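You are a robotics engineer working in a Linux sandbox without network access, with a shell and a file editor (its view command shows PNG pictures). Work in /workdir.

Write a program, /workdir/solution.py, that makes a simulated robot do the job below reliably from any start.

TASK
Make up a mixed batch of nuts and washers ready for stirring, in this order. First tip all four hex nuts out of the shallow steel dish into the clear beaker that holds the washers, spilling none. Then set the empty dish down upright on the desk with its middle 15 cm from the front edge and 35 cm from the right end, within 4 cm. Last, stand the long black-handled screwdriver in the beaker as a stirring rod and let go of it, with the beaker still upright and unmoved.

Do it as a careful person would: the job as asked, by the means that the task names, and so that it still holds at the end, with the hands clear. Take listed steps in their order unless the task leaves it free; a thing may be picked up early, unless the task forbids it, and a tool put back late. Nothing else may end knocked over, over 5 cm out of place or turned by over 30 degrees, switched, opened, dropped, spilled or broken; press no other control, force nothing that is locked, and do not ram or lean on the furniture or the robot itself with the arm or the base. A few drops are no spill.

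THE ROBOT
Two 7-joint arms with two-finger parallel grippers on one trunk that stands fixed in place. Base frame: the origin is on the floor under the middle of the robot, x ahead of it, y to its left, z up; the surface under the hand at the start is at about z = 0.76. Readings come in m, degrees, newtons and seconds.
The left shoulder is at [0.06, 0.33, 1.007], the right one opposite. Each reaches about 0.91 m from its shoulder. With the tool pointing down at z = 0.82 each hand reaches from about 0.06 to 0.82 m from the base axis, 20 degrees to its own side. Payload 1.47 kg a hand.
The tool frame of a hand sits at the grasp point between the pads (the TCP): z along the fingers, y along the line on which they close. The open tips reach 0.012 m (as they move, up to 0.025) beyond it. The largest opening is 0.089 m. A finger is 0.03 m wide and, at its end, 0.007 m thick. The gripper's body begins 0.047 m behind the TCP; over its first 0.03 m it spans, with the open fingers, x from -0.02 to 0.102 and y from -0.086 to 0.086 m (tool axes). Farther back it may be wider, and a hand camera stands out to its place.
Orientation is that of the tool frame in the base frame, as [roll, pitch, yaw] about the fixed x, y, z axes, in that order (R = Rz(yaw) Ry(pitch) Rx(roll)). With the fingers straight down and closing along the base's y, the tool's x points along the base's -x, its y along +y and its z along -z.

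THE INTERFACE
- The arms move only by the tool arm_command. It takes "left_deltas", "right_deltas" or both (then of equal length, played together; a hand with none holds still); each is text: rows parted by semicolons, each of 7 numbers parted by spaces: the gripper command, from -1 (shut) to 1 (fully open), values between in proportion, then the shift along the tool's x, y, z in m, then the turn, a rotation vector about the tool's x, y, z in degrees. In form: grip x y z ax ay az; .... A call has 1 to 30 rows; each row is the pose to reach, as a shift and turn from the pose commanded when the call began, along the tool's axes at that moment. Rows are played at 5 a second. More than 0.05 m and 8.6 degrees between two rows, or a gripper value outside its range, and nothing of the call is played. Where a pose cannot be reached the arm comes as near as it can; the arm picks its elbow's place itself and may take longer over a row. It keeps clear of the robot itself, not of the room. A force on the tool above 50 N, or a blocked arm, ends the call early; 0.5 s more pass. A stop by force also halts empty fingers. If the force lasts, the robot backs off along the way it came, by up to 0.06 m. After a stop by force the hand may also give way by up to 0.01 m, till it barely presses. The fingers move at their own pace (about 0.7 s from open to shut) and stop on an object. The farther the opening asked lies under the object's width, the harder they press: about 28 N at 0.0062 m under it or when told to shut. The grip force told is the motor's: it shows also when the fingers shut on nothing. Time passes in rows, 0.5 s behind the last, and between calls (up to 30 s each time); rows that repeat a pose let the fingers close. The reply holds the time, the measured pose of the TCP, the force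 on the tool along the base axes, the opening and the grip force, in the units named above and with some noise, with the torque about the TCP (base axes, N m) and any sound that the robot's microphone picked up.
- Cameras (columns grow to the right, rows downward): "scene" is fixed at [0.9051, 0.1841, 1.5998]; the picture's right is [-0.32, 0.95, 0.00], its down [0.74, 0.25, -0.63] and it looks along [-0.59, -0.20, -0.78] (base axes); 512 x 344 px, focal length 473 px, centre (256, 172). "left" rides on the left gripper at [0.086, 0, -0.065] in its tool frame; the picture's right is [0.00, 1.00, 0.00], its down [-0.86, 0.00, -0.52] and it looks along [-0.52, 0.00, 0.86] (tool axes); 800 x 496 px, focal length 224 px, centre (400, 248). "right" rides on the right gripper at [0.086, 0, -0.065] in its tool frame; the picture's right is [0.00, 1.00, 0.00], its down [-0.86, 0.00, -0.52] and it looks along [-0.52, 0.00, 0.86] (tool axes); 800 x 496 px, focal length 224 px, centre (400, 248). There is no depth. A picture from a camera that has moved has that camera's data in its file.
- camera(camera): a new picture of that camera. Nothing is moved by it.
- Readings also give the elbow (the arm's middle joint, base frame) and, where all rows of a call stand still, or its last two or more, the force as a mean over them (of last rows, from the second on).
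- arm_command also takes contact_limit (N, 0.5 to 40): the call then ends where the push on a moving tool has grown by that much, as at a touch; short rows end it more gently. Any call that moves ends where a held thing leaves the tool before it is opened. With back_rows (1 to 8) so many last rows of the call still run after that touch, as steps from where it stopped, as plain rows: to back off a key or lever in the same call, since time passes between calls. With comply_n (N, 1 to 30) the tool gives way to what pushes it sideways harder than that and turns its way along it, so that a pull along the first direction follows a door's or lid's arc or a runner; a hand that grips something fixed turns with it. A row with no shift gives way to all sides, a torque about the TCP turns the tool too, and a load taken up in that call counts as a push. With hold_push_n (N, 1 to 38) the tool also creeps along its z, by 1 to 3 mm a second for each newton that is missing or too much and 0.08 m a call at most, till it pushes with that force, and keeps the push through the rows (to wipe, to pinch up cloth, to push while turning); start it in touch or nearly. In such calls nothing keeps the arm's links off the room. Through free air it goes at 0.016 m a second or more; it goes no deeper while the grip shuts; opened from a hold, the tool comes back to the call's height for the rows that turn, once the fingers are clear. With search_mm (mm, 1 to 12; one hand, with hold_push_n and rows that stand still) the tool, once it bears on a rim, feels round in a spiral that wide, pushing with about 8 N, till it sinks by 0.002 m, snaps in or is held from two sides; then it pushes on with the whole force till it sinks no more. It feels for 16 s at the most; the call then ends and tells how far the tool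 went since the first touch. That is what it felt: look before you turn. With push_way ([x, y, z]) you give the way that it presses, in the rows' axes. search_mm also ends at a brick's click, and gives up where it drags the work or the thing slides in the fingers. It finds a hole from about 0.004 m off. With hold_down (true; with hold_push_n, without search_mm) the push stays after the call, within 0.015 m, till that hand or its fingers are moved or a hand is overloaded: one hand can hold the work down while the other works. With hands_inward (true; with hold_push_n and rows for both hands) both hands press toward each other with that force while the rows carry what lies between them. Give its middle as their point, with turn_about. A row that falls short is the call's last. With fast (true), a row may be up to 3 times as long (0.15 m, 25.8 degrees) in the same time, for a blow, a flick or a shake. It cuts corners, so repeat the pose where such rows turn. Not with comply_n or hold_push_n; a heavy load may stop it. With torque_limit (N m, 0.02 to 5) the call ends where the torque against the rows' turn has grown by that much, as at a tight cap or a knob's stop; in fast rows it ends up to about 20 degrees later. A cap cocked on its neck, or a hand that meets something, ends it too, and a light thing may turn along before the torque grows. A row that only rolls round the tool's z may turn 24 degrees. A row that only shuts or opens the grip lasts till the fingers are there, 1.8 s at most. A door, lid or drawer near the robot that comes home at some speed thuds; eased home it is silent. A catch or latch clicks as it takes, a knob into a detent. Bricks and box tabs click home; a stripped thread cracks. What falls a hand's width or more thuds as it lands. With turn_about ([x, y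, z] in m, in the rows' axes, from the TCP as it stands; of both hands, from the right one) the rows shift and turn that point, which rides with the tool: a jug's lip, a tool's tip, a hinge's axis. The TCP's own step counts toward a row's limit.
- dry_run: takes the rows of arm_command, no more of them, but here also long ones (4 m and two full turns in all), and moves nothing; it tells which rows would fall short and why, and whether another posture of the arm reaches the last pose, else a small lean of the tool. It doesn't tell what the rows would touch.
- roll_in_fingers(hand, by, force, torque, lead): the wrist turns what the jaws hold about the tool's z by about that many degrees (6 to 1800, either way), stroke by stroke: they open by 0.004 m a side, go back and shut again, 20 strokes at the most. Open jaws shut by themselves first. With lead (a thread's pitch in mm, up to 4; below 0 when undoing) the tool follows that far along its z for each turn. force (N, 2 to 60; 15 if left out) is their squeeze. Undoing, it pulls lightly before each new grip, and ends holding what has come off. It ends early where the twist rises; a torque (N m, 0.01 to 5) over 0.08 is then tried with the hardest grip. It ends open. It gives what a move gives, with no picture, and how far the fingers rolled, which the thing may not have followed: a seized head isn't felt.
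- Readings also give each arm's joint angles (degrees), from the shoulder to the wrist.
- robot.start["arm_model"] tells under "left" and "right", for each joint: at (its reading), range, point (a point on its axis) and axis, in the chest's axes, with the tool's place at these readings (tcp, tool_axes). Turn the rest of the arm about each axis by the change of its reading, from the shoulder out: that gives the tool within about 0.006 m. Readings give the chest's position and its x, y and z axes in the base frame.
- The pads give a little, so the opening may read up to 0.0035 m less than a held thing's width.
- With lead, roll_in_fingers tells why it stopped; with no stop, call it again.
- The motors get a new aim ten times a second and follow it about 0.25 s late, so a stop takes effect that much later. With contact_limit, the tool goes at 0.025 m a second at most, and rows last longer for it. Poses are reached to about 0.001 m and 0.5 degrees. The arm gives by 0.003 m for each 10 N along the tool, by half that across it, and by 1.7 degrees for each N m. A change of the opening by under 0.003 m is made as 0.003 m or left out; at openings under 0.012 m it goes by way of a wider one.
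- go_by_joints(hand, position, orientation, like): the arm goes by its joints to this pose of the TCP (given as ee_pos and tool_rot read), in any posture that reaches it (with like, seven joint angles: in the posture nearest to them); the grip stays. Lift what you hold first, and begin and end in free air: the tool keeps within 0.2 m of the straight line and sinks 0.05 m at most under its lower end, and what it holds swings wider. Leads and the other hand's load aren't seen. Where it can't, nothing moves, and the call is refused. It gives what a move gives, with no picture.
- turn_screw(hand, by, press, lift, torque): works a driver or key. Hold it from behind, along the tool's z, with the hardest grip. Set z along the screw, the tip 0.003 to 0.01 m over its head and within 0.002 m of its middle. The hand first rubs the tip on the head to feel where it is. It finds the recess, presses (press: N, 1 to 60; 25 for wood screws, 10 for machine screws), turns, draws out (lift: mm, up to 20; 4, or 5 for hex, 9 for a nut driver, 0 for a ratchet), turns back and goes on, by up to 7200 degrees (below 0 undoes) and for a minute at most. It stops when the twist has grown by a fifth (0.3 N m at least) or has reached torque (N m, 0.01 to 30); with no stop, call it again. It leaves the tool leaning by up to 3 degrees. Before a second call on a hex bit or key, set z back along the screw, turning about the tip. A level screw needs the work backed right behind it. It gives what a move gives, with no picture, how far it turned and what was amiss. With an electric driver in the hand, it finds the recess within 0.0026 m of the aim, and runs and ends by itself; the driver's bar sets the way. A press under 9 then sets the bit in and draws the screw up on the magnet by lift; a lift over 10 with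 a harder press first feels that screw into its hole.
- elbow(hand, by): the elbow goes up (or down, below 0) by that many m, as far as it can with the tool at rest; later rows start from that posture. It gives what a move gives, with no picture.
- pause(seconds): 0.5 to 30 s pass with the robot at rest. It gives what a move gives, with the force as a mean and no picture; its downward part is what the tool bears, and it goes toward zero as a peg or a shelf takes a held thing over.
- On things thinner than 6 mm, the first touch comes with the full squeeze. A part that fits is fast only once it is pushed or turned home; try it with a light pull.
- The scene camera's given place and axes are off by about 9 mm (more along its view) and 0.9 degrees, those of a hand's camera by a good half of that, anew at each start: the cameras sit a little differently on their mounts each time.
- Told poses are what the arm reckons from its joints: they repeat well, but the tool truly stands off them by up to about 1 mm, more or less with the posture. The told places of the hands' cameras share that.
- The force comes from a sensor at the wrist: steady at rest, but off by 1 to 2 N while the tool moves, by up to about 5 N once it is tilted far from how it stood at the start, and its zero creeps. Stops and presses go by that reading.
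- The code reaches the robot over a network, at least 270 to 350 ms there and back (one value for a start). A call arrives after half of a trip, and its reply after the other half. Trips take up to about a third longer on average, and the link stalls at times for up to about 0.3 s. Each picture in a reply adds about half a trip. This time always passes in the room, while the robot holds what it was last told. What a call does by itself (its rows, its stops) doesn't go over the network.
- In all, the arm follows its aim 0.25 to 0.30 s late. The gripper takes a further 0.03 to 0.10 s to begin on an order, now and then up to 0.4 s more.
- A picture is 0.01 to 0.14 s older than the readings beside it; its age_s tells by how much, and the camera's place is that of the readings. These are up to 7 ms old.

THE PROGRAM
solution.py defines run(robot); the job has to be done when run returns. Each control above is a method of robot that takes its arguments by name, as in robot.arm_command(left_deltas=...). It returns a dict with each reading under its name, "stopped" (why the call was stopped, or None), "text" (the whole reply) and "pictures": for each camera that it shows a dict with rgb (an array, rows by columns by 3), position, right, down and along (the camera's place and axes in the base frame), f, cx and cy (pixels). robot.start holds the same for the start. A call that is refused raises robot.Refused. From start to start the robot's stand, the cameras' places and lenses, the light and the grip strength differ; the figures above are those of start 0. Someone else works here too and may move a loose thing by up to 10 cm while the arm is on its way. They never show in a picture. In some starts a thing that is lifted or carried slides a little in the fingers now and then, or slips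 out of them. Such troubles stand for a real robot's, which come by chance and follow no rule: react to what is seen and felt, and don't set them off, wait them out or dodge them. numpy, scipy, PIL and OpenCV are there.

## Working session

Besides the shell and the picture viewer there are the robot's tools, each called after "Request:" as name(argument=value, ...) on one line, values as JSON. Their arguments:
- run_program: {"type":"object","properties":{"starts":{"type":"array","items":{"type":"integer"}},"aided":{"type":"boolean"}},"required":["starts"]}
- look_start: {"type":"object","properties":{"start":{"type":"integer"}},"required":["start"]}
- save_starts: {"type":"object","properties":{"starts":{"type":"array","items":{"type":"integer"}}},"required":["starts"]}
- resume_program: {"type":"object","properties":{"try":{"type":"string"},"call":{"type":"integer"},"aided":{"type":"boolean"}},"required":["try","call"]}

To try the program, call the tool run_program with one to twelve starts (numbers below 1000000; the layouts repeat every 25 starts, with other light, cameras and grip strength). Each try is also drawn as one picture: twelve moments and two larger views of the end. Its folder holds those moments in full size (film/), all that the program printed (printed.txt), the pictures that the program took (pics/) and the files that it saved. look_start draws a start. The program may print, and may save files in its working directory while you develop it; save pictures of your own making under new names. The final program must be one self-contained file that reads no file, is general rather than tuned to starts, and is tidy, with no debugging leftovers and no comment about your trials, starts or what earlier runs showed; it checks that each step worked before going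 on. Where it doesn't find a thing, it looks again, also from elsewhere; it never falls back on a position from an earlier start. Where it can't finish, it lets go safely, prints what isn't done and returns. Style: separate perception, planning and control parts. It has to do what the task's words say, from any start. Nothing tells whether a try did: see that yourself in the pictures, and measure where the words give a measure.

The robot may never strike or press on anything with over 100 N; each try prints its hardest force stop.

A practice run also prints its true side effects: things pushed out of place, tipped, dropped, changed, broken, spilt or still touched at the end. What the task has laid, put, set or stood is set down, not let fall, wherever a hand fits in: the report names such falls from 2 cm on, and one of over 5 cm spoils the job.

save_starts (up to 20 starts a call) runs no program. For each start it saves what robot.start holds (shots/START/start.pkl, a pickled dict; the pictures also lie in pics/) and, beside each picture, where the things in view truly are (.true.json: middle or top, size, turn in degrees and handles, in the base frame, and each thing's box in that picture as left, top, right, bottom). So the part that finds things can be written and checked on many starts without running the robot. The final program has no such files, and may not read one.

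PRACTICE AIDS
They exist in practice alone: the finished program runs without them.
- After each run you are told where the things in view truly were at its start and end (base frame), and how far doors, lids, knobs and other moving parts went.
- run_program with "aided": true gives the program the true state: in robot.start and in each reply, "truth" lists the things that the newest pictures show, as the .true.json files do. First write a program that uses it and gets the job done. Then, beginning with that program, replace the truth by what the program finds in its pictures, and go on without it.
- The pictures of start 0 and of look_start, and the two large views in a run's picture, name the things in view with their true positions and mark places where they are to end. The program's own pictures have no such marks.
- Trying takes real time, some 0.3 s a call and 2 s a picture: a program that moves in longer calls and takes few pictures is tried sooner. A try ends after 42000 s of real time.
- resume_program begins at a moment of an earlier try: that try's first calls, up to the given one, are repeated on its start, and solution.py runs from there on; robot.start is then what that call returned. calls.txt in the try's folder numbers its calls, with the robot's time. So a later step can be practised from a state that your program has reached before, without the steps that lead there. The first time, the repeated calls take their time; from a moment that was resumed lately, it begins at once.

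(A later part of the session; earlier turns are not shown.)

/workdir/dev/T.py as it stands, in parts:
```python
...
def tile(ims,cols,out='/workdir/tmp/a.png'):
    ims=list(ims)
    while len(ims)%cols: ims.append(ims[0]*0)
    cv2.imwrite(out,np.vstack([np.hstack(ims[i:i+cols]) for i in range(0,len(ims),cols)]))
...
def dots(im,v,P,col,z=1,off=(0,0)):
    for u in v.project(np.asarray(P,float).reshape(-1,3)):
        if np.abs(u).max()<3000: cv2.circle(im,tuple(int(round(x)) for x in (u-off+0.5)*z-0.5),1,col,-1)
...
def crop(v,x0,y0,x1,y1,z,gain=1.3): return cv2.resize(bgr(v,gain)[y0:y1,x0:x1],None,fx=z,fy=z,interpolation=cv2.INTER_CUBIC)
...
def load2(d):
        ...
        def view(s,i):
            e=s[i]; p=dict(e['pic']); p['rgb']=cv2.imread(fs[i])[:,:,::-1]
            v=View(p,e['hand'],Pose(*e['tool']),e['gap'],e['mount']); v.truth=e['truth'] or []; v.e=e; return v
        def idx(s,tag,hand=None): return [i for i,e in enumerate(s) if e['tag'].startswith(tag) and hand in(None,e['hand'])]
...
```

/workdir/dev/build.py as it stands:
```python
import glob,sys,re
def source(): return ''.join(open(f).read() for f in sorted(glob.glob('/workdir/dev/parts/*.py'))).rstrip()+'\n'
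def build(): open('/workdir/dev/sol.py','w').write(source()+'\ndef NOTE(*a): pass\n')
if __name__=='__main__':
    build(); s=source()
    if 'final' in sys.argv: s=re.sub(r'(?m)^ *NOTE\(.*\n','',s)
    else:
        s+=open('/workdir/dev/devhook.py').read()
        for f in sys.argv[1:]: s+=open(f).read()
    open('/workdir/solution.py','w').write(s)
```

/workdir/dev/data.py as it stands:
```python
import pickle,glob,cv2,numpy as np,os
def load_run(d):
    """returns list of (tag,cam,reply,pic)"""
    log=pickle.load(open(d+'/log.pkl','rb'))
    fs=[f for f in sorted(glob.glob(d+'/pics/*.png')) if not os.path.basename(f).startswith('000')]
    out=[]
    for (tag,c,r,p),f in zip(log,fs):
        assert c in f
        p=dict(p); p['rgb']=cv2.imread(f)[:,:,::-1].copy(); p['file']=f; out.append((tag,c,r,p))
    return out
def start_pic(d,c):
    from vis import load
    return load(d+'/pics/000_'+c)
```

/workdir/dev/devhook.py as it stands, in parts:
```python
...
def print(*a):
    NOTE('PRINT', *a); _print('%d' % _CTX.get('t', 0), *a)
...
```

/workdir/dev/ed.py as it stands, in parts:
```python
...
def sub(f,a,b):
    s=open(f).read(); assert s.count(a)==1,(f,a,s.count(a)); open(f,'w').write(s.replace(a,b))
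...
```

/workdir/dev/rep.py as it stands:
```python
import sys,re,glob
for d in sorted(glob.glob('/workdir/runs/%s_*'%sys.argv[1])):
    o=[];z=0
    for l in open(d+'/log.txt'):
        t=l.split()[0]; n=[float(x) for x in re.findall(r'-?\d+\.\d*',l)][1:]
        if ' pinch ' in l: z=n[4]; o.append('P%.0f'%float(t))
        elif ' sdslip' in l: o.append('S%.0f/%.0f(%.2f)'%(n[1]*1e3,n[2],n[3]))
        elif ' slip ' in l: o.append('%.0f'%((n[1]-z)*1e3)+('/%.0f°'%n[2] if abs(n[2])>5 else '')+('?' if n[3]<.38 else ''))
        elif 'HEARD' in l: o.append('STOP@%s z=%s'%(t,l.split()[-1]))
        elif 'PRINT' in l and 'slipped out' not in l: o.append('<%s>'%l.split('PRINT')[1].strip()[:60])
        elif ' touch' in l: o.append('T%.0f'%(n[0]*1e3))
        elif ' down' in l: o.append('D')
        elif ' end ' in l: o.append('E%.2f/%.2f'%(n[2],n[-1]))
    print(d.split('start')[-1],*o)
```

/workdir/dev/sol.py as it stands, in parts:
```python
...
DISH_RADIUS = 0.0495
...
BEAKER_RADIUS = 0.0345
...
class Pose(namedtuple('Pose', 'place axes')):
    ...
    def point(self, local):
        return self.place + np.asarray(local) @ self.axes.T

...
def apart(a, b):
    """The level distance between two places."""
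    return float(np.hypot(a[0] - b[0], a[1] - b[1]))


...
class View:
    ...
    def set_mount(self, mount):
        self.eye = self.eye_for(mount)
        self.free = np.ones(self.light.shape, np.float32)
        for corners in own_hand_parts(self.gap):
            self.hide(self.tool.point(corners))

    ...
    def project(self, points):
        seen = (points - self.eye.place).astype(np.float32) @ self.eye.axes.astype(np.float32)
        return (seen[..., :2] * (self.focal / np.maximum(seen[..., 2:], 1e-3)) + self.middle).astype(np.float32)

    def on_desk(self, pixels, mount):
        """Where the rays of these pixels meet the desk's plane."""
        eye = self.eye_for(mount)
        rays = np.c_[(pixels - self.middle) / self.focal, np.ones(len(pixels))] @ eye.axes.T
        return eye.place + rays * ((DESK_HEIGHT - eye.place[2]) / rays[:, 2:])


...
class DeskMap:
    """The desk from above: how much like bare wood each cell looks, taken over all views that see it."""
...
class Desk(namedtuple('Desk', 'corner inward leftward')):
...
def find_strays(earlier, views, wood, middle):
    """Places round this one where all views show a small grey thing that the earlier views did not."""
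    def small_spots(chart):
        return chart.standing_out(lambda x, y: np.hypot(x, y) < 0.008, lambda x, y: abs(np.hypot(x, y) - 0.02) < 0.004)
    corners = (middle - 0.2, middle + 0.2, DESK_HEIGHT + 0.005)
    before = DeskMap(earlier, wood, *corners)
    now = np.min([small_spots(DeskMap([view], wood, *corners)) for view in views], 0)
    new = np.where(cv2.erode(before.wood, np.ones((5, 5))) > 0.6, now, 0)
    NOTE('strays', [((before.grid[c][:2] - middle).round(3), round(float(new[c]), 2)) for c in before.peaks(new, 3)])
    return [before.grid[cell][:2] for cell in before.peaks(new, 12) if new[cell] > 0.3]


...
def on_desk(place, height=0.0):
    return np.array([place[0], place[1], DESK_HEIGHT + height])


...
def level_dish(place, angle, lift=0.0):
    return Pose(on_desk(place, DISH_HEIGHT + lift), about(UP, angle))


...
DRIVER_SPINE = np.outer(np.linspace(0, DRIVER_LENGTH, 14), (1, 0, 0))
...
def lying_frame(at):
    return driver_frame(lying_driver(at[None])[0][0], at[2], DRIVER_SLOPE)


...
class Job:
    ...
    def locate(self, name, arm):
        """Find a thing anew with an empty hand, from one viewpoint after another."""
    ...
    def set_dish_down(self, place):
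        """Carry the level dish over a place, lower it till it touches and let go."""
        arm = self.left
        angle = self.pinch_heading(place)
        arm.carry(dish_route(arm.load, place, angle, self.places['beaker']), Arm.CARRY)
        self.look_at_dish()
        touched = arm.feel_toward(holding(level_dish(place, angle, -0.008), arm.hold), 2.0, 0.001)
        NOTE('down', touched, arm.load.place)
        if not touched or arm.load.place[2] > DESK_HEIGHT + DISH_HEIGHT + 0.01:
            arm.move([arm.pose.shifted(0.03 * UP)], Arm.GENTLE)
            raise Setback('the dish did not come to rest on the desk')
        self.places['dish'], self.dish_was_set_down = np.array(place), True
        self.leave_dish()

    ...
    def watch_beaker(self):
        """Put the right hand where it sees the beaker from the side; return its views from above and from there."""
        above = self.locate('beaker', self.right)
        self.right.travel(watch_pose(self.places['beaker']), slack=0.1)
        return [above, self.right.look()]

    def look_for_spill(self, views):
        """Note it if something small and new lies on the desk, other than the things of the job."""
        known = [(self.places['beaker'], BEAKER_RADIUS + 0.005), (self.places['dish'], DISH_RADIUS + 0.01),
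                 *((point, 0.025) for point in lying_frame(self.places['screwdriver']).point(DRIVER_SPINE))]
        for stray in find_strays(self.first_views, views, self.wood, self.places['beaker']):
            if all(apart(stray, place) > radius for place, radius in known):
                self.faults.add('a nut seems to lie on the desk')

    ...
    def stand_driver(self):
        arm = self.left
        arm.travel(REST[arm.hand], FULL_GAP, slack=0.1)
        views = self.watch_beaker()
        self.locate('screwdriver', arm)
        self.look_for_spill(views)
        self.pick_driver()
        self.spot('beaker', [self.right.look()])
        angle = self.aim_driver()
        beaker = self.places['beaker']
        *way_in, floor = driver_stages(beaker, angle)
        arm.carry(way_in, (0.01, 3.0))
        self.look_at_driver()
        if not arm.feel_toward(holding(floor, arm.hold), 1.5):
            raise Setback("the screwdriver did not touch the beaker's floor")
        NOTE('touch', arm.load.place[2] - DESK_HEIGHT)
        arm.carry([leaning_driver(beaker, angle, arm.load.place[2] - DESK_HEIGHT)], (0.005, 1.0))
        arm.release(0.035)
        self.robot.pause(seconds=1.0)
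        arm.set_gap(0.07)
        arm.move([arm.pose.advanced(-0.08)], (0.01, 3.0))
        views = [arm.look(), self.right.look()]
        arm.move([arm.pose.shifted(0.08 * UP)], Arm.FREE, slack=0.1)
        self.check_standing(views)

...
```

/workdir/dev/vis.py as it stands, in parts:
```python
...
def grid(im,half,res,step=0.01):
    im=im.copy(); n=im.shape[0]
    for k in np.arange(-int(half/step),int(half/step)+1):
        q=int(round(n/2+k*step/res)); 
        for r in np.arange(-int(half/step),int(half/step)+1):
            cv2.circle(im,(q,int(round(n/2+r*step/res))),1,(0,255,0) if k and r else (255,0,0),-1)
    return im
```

View /workdir/tmp/a.png

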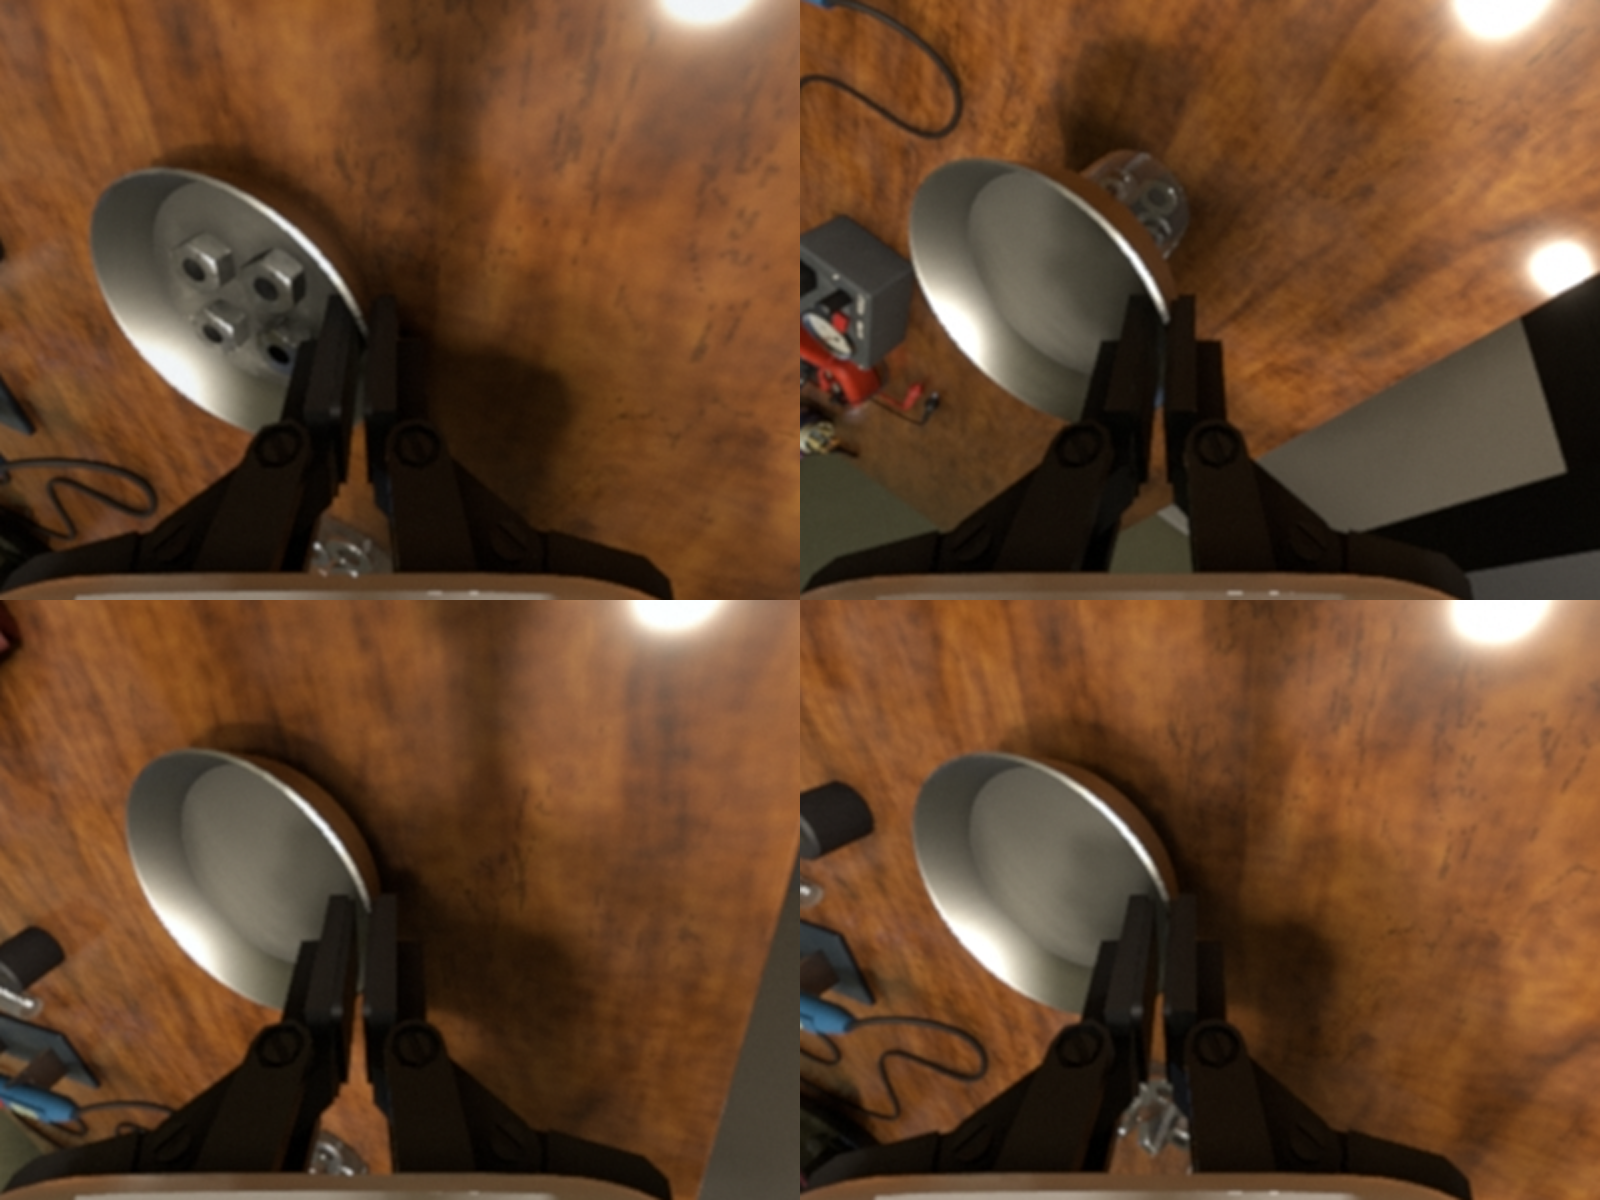

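```bash
cd /workdir/dev && sed -i "s/elif ' end ' in l:/elif ' end [' in l:/" rep.py && python3 rep.py 014 | tail -6; for d in ../runs/00[789]_* ../runs/01[0-3]_*; do grep -H strays $d/log.txt 2>/dev/null| sed 's/.*runs.//; s/.log.txt//; s/array//g'; done | awk '{print}' | grep -v '\[\]' | cut -c1-150 | head -50; cat > t_x.py <<'E'
from T import *
L=load2('/workdir/runs/014_start206')
ims=[]
ids=L.idx('locate/watch')+L.idx('watch_beaker')
for i in ids:
    v=L.view(i); b=L[i]['places']['beaker']; c=v.project(on_desk(b,0.03)).astype(int)
    x0,y0=c[0]-90,c[1]-80
    im=crop(v,x0,y0,x0+180,y0+160,4,1.3); dots(im,v,on_desk(b+(0.028,0.043),0.005),(0,255,0),4,(x0,y0)); ims.append(im)
tile(ims,2)
E
python3 t_x.py
```

```text
206 P43 2 4 9 <Setback: the dish has slid in the fingers.> 11 D P94 2 6 11 <Setback: the dish has slid in the fingers.> 11 D P145 2 2 2 2 6 6 D S-2/1(0.63) S-1/-1(0.56) S-1/0(0.43) T3 E0.57/0.57 <Not as asked: a nut seems to lie on the desk.>
207 P42 2 3 2 3 3 3 D S1/0(0.62) S-0/1(0.55) S0/1(0.35) T4 E0.55/0.55
208 P42 2 3 3 3 3 4 D S-0/0(0.63) S-2/1(0.54) S-1/1(0.38) T2 E0.52/0.55
209 P44 3 2 2 2 7 9 D S-1/0(0.64) S-0/1(0.50) S0/1(0.38) T1 E0.57/0.57
210 P44 2 1 2 5 4 5 D S-0/6(0.59) S1/3(0.57) S2/6(0.38) T14 E0.61/0.51
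211 P45 2 2 3 3 3 4 D S-0/1(0.60) S-1/0(0.57) S-1/1(0.33) T1 E0.50/0.48
009_start12:102.6 strays [(([-0.026, -0.2  ]), 0.41), (([-0.077, -0.2  ]), 0.38), (([0.01 , 0.022]), 0.33)]
009_start21:131.5 strays [(([-0.074, -0.2  ]), 0.43), (([-0.041, -0.2  ]), 0.37)]
009_start22: 98.1 strays [(([-0.068, -0.2  ]), 0.43)]
009_start23: 98.0 strays [(([-0.023, -0.2  ]), 0.46), (([-0.08, -0.2 ]), 0.36), (([0.016, 0.022]), 0.13)]
009_start24:102.3 strays [(([0.01 , 0.022]), 0.48), (([-0.044, -0.2  ]), 0.37), (([ 0.013, -0.02 ]), 0.1)]
009_start9:102.5 strays [(([-0.026, -0.2  ]), 0.39), (([-0.089, -0.2  ]), 0.39), (([0.013, 0.019]), 0.14)]
010_start101:104.5 strays [(([-0.083, -0.2  ]), 0.41), (([-0.035, -0.2  ]), 0.4), (([0.016, 0.022]), 0.23)]
010_start102:105.7 strays [(([-0.029, -0.2  ]), 0.5), (([-0.071, -0.2  ]), 0.41)]
010_start103: 98.6 strays [(([-0.023, -0.2  ]), 0.45), (([-0.077, -0.2  ]), 0.37)]
010_start104:131.7 strays [(([-0.047, -0.2  ]), 0.46), (([0.013, 0.022]), 0.29)]
010_start105:156.1 strays [(([-0.056, -0.2  ]), 0.3), (([0.037, 0.184]), 0.27)]
010_start106: 97.3 strays [(([-0.029, -0.2  ]), 0.51), (([-0.074, -0.197]), 0.39)]
010_start107:101.0 strays [(([-0.053, -0.2  ]), 0.36)]
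010_start108:106.7 strays [(([0.013, 0.019]), 0.33)]
010_start109:101.3 strays [(([-0.026, -0.2  ]), 0.48), (([-0.071, -0.2  ]), 0.39), (([0.013, 0.022]), 0.28)]
010_start110:100.3 strays [(([-0.026, -0.2  ]), 0.46), (([-0.08, -0.2 ]), 0.4), (([ 0.016, -0.02 ]), 0.24)]
010_start111:103.6 strays [(([-0.026, -0.2  ]), 0.47), (([0.01 , 0.019]), 0.45), (([-0.083, -0.2  ]), 0.38)]
011_start25:147.7 strays [(([-0.02 , -0.014]), 0.5), (([-0.005,  0.022]), 0.44), (([ 0.019, -0.005]), 0.33)]
011_start25:173.8 strays [(([-0.011,  0.019]), 0.44), (([-0.017, -0.014]), 0.38), (([-0.137, -0.104]), 0.21)]
011_start25:208.0 strays [(([-0.023, -0.011]), 0.5), (([-0.011,  0.019]), 0.44)]
011_start26:157.2 strays [(([-0.026, -0.2  ]), 0.42), (([-0.089, -0.2  ]), 0.33), (([0.037, 0.184]), 0.15)]
011_start27:144.5 strays [(([-0.014, -0.014]), 0.43), (([0.013, 0.013]), 0.32)]
011_start28:153.4 strays [(([-0.035, -0.2  ]), 0.45), (([0.01 , 0.022]), 0.33)]
011_start29:156.9 strays [(([0.01 , 0.025]), 0.37), (([ 0.01, -0.02]), 0.17), (([-0.062, -0.197]), 0.14)]
011_start30:135.2 strays [(([-0.011,  0.085]), 0.57), (([0.073, 0.115]), 0.47), (([-0.086,  0.055]), 0.36)]
011_start30:159.4 strays [(([-0.008,  0.088]), 0.58), (([0.076, 0.118]), 0.48), (([0.025, 0.1  ]), 0.46)]
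011_start31:138.3 strays [(([-0.029, -0.197]), 0.4), (([-0.08, -0.2 ]), 0.36), (([0.013, 0.022]), 0.34)]
011_start31:164.9 strays [(([-0.035, -0.197]), 0.4), (([-0.08, -0.2 ]), 0.37), (([0.01 , 0.022]), 0.31)]
011_start32:138.6 strays [(([-0.014,  0.013]), 0.49), (([-0.005, -0.02 ]), 0.48), (([ 0.028, -0.17 ]), 0.32)]
012_start33:126.1 strays [(([-0.08, -0.2 ]), 0.44), (([0.097, 0.058]), 0.43), (([-0.032, -0.2  ]), 0.36)]
012_start33:183.2 strays [(([-0.08, -0.2 ]), 0.45), (([-0.032, -0.2  ]), 0.41), (([0.1  , 0.055]), 0.24)]
012_start34:192.0 strays [(([-0.038, -0.2  ]), 0.43), (([-0.071, -0.2  ]), 0.38)]
012_start34:233.4 strays [(([-0.068,  0.094]), 0.51), (([-0.032, -0.2  ]), 0.49), (([0.016, 0.121]), 0.38)]
012_start35:188.0 strays [(([0.013, 0.019]), 0.42), (([-0.023, -0.2  ]), 0.39), (([-0.086, -0.197]), 0.38)]
012_start35:246.0 strays [(([-0.023, -0.2  ]), 0.42), (([0.016, 0.019]), 0.42), (([-0.083, -0.197]), 0.34)]
013_start38:107.2 strays [(([-0.059, -0.2  ]), 0.13), (([-0.059, -0.197]), 0.13)]
013_start39:101.9 strays [(([-0.032, -0.2  ]), 0.49), (([-0.068, -0.2  ]), 0.37), (([ 0.013, -0.02 ]), 0.32)]
013_start40:104.6 strays [(([-0.047, -0.2  ]), 0.4), (([ 0.016, -0.017]), 0.21), (([0.013, 0.022]), 0.14)]
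```

View /workdir/tmp/a.png

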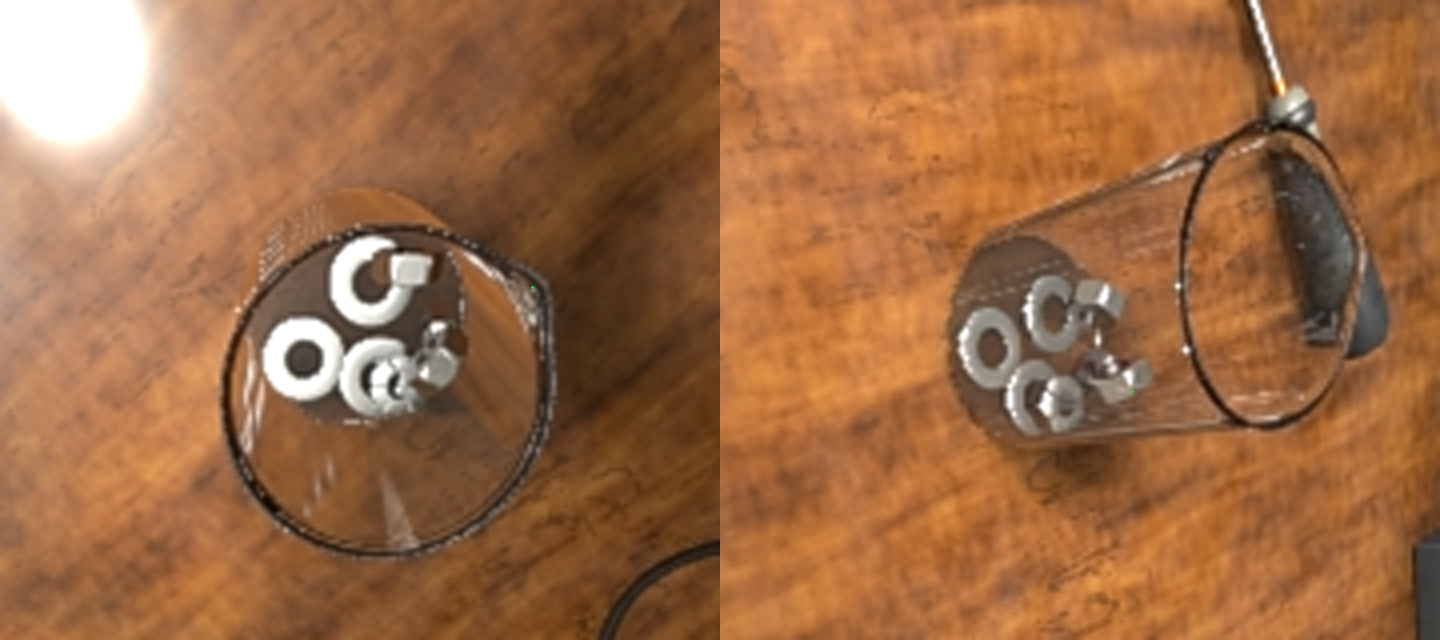

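```bash
cd /workdir/dev && cat ed.py && cat inj_move.py inj_fault.py; grep -H "HEARD" ../runs/0*/log.txt | sed 's/.*runs.//; s/.log.txt//' | cut -c1-220
```

```text
T='/workdir/dev/parts/16_things.py'; P='/workdir/dev/parts/20_plan.py'; C='/workdir/dev/parts/30_control.py'; H='/workdir/dev/parts/00_head.py'; F='/workdir/dev/parts/14_fit.py'
def sub(f,a,b):
    s=open(f).read(); assert s.count(a)==1,(f,a,s.count(a)); open(f,'w').write(s.replace(a,b))
def span(f,a,b,new):
    s=open(f).read(); i=s.index(a); j=s.index(b,i); open(f,'w').write(s[:i]+new+s[j:])


# ---- injection: the robot itself shifts things, then the job goes on with stale places ----
WHICH = None
_jobrun = Job.run
def _shift_things(job):
    seed = int(abs(job.robot.start['left_ee_pos'][0] * 1e4 + job.robot.start['right_ee_pos'][2] * 1e6 + job.robot.start['pictures']['left']['rgb'].sum() % 1000))
    rng = np.random.default_rng(seed)
    which = WHICH or rng.choice(['dish', 'beaker', 'screwdriver'])
    old = {k: v.copy() for k, v in job.places.items()}
    front = job.desk.corner[0]; goal = job.desk.place(.15, .35)
    def spine(at): return lying_frame(at).point(np.outer(np.linspace(0, .194, 12), (1, 0, 0)))
    while True:
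        p = {k: v.copy() for k, v in old.items()}
        p[which][:2] += rng.uniform(.06, .1) * heading(rng.uniform(0, 360))[:2]
        if which == 'screwdriver': p[which][2] += rng.uniform(-35, 35)
        s = spine(p['screwdriver'])
        if (front + .07 < p[which][0] < front + .235 and s[:, 0].min() > front + .01 and apart(p['dish'], p['beaker']) > .11 and apart(goal, p['beaker']) > .13
                and off_beaker(s, p['beaker']) > .03 and off_beaker(hand_points(handle_pose(p['screwdriver']), .05), p['beaker']) > 0.0): break
    print('shift', which, (p[which] - old[which]).round(3))
    if which == 'dish':
        job.locate('dish', job.right); job.pick_dish(-10.0); job.set_dish_down(p['dish'])
    elif which == 'screwdriver':
        job.right.travel(watch_pose(job.places['beaker']), slack=0.1)
        job.pick_driver(); job.left.carry([lying_frame(p[which]).shifted(.025 * UP)], Arm.CARRY); job.places[which] = p[which]; job.lay_driver_down()
    else:
        a = job.left; job.locate('beaker', a); b = job.places['beaker']
        a.travel(hanging(b, .13, 90), FULL_GAP); a.move([hanging(b, .08, 90)], Arm.GENTLE); a.set_gap(0.066); a.set_gap(0.064)
        a.move([hanging(b, .088, 90), hanging(p['beaker'], .088, 90), hanging(p['beaker'], .0795, 90)], Arm.GENTLE); a.set_gap(FULL_GAP)
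        a.move([hanging(p['beaker'], .15, 90)], Arm.GENTLE)
    job.clear_hands()
    job.places = old
    return which, old[which]
def _jobrun2(self):
    self.attempt(self.survey, 2)
    which, stale = self.attempt(lambda: _shift_things(self), 3)
    state = dict(live=True)
    spot = self.spot
    def spot2(name, views, corners=None):
        if state['live'] and name == which and _ins.stack()[1].function in ('locate', 'tip_nuts'):
            if which != 'beaker' or _ins.stack()[1].function == 'tip_nuts': state['live'] = False
            return True
        return spot(name, views, corners)
    self.spot = spot2
    for step in (self.tip_nuts, self.place_dish, self.stand_driver):
        self.attempt(step, 7); self.not_done.pop(0)
Job.run = _jobrun2


# ---- injection: one forced fault, chosen by the layout ----
_S = {}
def _once(k):
    if _S.get('kind') and k in _S['kind'] and k not in _S: _S[k] = 1; print('inject', k); return True
_survey, _tilt, _carry, _lookd, _fd = Job.survey, Job.tilt_dish, Arm.carry, Job.look_at_dish, find_desk
def _survey2(self):
    _survey(self); b = self.places['beaker']
    _S['kind'] = KINDS[0 if b[0] < .545 else 1 if b[1] < .005 else 2 if b[1] > .055 else 3]
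def find_desk(*a):
    if 'survey' not in _S and SURVEY: _S['survey'] = 1; return None
    return _fd(*a)
def _tilt2(self, pour, tilts):
    if tilts is FULL_TILT and _once('spill'): self.places['beaker'] = self.places['beaker'] + 0.032 * heading(pour.way + 90)[:2]
    if tilts is FULL_TILT and _once('short'): tilts = FULL_TILT[:8]; _tilt(self, pour, tilts); _S['back'] = 1; return
    if tilts is TILT_BACK and _S.pop('back', 0): tilts = TILT_BACK[7:]
    _tilt(self, pour, tilts)
    if tilts is TILT_BACK and _once('dropdish'): self.right.set_gap(0.03); self.right.hold = None; raise Setback('dropped')
def _lookd2(self):
    v, s = _lookd(self)
    if _ins.stack()[1].function == 'aim_dish' and _once('loose'): s = 0.012
    return v, s
def _carry2(self, frames, pace, slack=0.01):
    f = _ins.stack()[1].function
    if f == 'aim_driver' and _once('dropdriver'):
        _carry(self, frames[:len(frames) // 2], pace, slack); self.set_gap(0.05); self.hold = None; raise Setback('dropped')
    _carry(self, frames, pace, slack)
    if f == 'stand_driver' and _once('layback'): raise Setback('forced')
Job.survey, Job.tilt_dish, Arm.carry, Job.look_at_dish = _survey2, _tilt2, _carry2, _lookd2
SURVEY = True
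KINDS = [('spill', 'layback'), ('loose', 'dropdriver'), ('short', 'layback'), ('dropdish',)]
009_start21: 45.5 HEARD/STOP None stopped in row 5 (right hand): the held thing left the tool; the commanded pose is now the measured one [ 0.5417 -0.1486  0.8129]
009_start22: 83.1 HEARD/STOP None stopped in row 18 (right hand): the held thing left the tool; the commanded pose is now the measured one [ 0.4676 -0.1916  0.88  ]
010_start100: 43.5 HEARD/STOP None stopped in row 5 (right hand): the held thing left the tool; the commanded pose is now the measured one [ 0.4949 -0.1479  0.8127]
010_start104: 44.6 HEARD/STOP None stopped in row 5 (right hand): the held thing left the tool; the commanded pose is now the measured one [ 0.491  -0.1485  0.8123]
010_start105: 45.2 HEARD/STOP None stopped in row 5 (right hand): the held thing left the tool; the commanded pose is now the measured one [ 0.5419 -0.198   0.8122]
010_start105:112.5 HEARD/STOP None stopped in row 23 (right hand): the held thing left the tool; the commanded pose is now the measured one [ 0.4667 -0.2444  0.8068]
012_start34:214.6 HEARD/STOP thud None [0.586  0.095  0.9413]
014_start202: 79.6 HEARD/STOP None stopped in row 16 (left hand): the held thing left the tool; the commanded pose is now the measured one [ 0.4654 -0.1485  0.8256]
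014_start205:130.7 HEARD/STOP None stopped in row 6 (left hand): the held thing left the tool; the commanded pose is now the measured one [ 0.4851 -0.2287  0.8248]
```

```bash
cd /workdir/dev && cat > /tmp/e.py <<'E'
import sys; sys.path.insert(0,'/workdir/dev')
from ed import *
sub(C,"level_dish(place, angle, -0.008), arm.hold), 2.0, 0.001)","level_dish(place, angle, -0.03), arm.hold), 2.0, 0.001)")
sub(T,'''    now = np.min([small_spots(DeskMap([view], wood, *corners)) for view in views], 0)
    new = np.where(cv2.erode(before.wood, np.ones((5, 5))) > 0.6, now, 0)
''','''    charts = [DeskMap([view], wood, *corners) for view in views]
    now = np.min([np.where(chart.seen, small_spots(chart), 1) for chart in charts], 0)
    new = now * (cv2.erode(before.wood, np.ones((5, 5))) > 0.6) * (sum(chart.seen for chart in charts) > 1)
''')
sub(T,"where all views show a small grey thing","where the views agree on a small grey thing")
sub(C,'''        views = self.watch_beaker()
        self.locate('screwdriver', arm)
        self.look_for_spill(views)
''','''        self.look_for_spill([*self.watch_beaker(), self.locate('screwdriver', arm)])
''')
E
python3 /tmp/e.py && cat > t_x.py <<'E'
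from T import *
for d in sorted(glob.glob('/workdir/runs/014_*'))+['/workdir/runs/011_start30','/workdir/runs/012_start34','/workdir/runs/012_start33']+sorted(glob.glob('/workdir/runs/013_*'))[1:]+sorted(glob.glob('/workdir/runs/010_*')):
    L=load2(d)
    try:
        a=L.idx('locate/watch')[0]; ids=[a,a+1,a+2]
    except IndexError: print(d,'none'); continue
    e=L[a+3]; first=[L.view(i) for i in range(4)]
    for v in first: v.set_mount(next(x['mount'] for x in L[4:] if x['hand']==v.hand))
    pl=e['places']
    known=[(pl['beaker'], BEAKER_RADIUS + 0.005), (pl['dish'], DISH_RADIUS + 0.01),*((p, 0.025) for p in lying_frame(pl['screwdriver']).point(DRIVER_SPINE))]
    out=[]
    for n in (2,3):
        st=find_strays(first,[L.view(i) for i in ids[:n]],e['wood'],pl['beaker'])
        out.append([(s-pl['beaker']).round(3) for s in st if all(apart(s,p)>r for p,r in known)])
    print(d[-12:],[L[i]['tag'][:6] for i in ids][-1],out)
E
python3 t_x.py
```

```text
014_start200 locate [[], [array([-0.2  , -0.068])]]
014_start201 locate [[], []]
014_start202 locate [[], []]
014_start203 locate [[], [array([-0.2  , -0.026])]]
014_start204 locate [[], []]
014_start205 locate [[], []]
014_start206 locate [[array([0.028, 0.043])], []]
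014_start207 locate [[], [array([-0.2  , -0.032]), array([-0.2  , -0.074])]]
014_start208 locate [[], []]
014_start209 locate [[], []]
014_start210 locate [[], []]
014_start211 locate [[], [array([-0.2  , -0.041])]]
/011_start30 locate [[array([-0.011,  0.085]), array([0.073, 0.115]), array([-0.086,  0.055])], [array([-0.086,  0.055]), array([0.028, 0.091]), array([0.07 , 0.109])]]
/012_start34 locate [[], []]
/012_start33 locate [[array([0.097, 0.058])], [array([0.097, 0.055])]]
/013_start38 locate [[], []]
/013_start39 locate [[], []]
/013_start40 locate [[], []]
010_start100 locate [[], []]
010_start101 locate [[], []]
010_start102 locate [[], []]
010_start103 locate [[], [array([-0.2  , -0.035])]]
010_start104 locate [[], []]
010_start105 locate [[], []]
010_start106 locate [[], []]
010_start107 locate [[], []]
010_start108 locate [[], []]
010_start109 locate [[], []]
010_start110 locate [[], []]
010_start111 locate [[], [array([-0.2  , -0.032])]]
```

```bash
cd /workdir/dev && cat > /tmp/e.py <<'E'
import sys; sys.path.insert(0,'/workdir/dev')
from ed import *
sub(T,'''    new = now * (cv2.erode(before.wood, np.ones((5, 5))) > 0.6) * (sum(chart.seen for chart in charts) > 1)
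''','''    judged = (sum(chart.seen for chart in charts) > 1) & (abs(before.grid[..., :2] - middle).max(-1) < 0.175)
    new = now * judged * (cv2.erode(before.wood, np.ones((5, 5))) > 0.6)
''')
E
python3 /tmp/e.py && python3 t_x.py | grep -v '\[\[\], \[\]\]'; python3 build.py
```

```text
014_start206 locate [[array([0.028, 0.043])], []]
/011_start30 locate [[array([-0.011,  0.085]), array([0.073, 0.115]), array([-0.086,  0.055])], [array([-0.086,  0.055]), array([0.028, 0.091]), array([0.07 , 0.109])]]
/012_start33 locate [[array([0.097, 0.058])], [array([0.097, 0.055])]]
```

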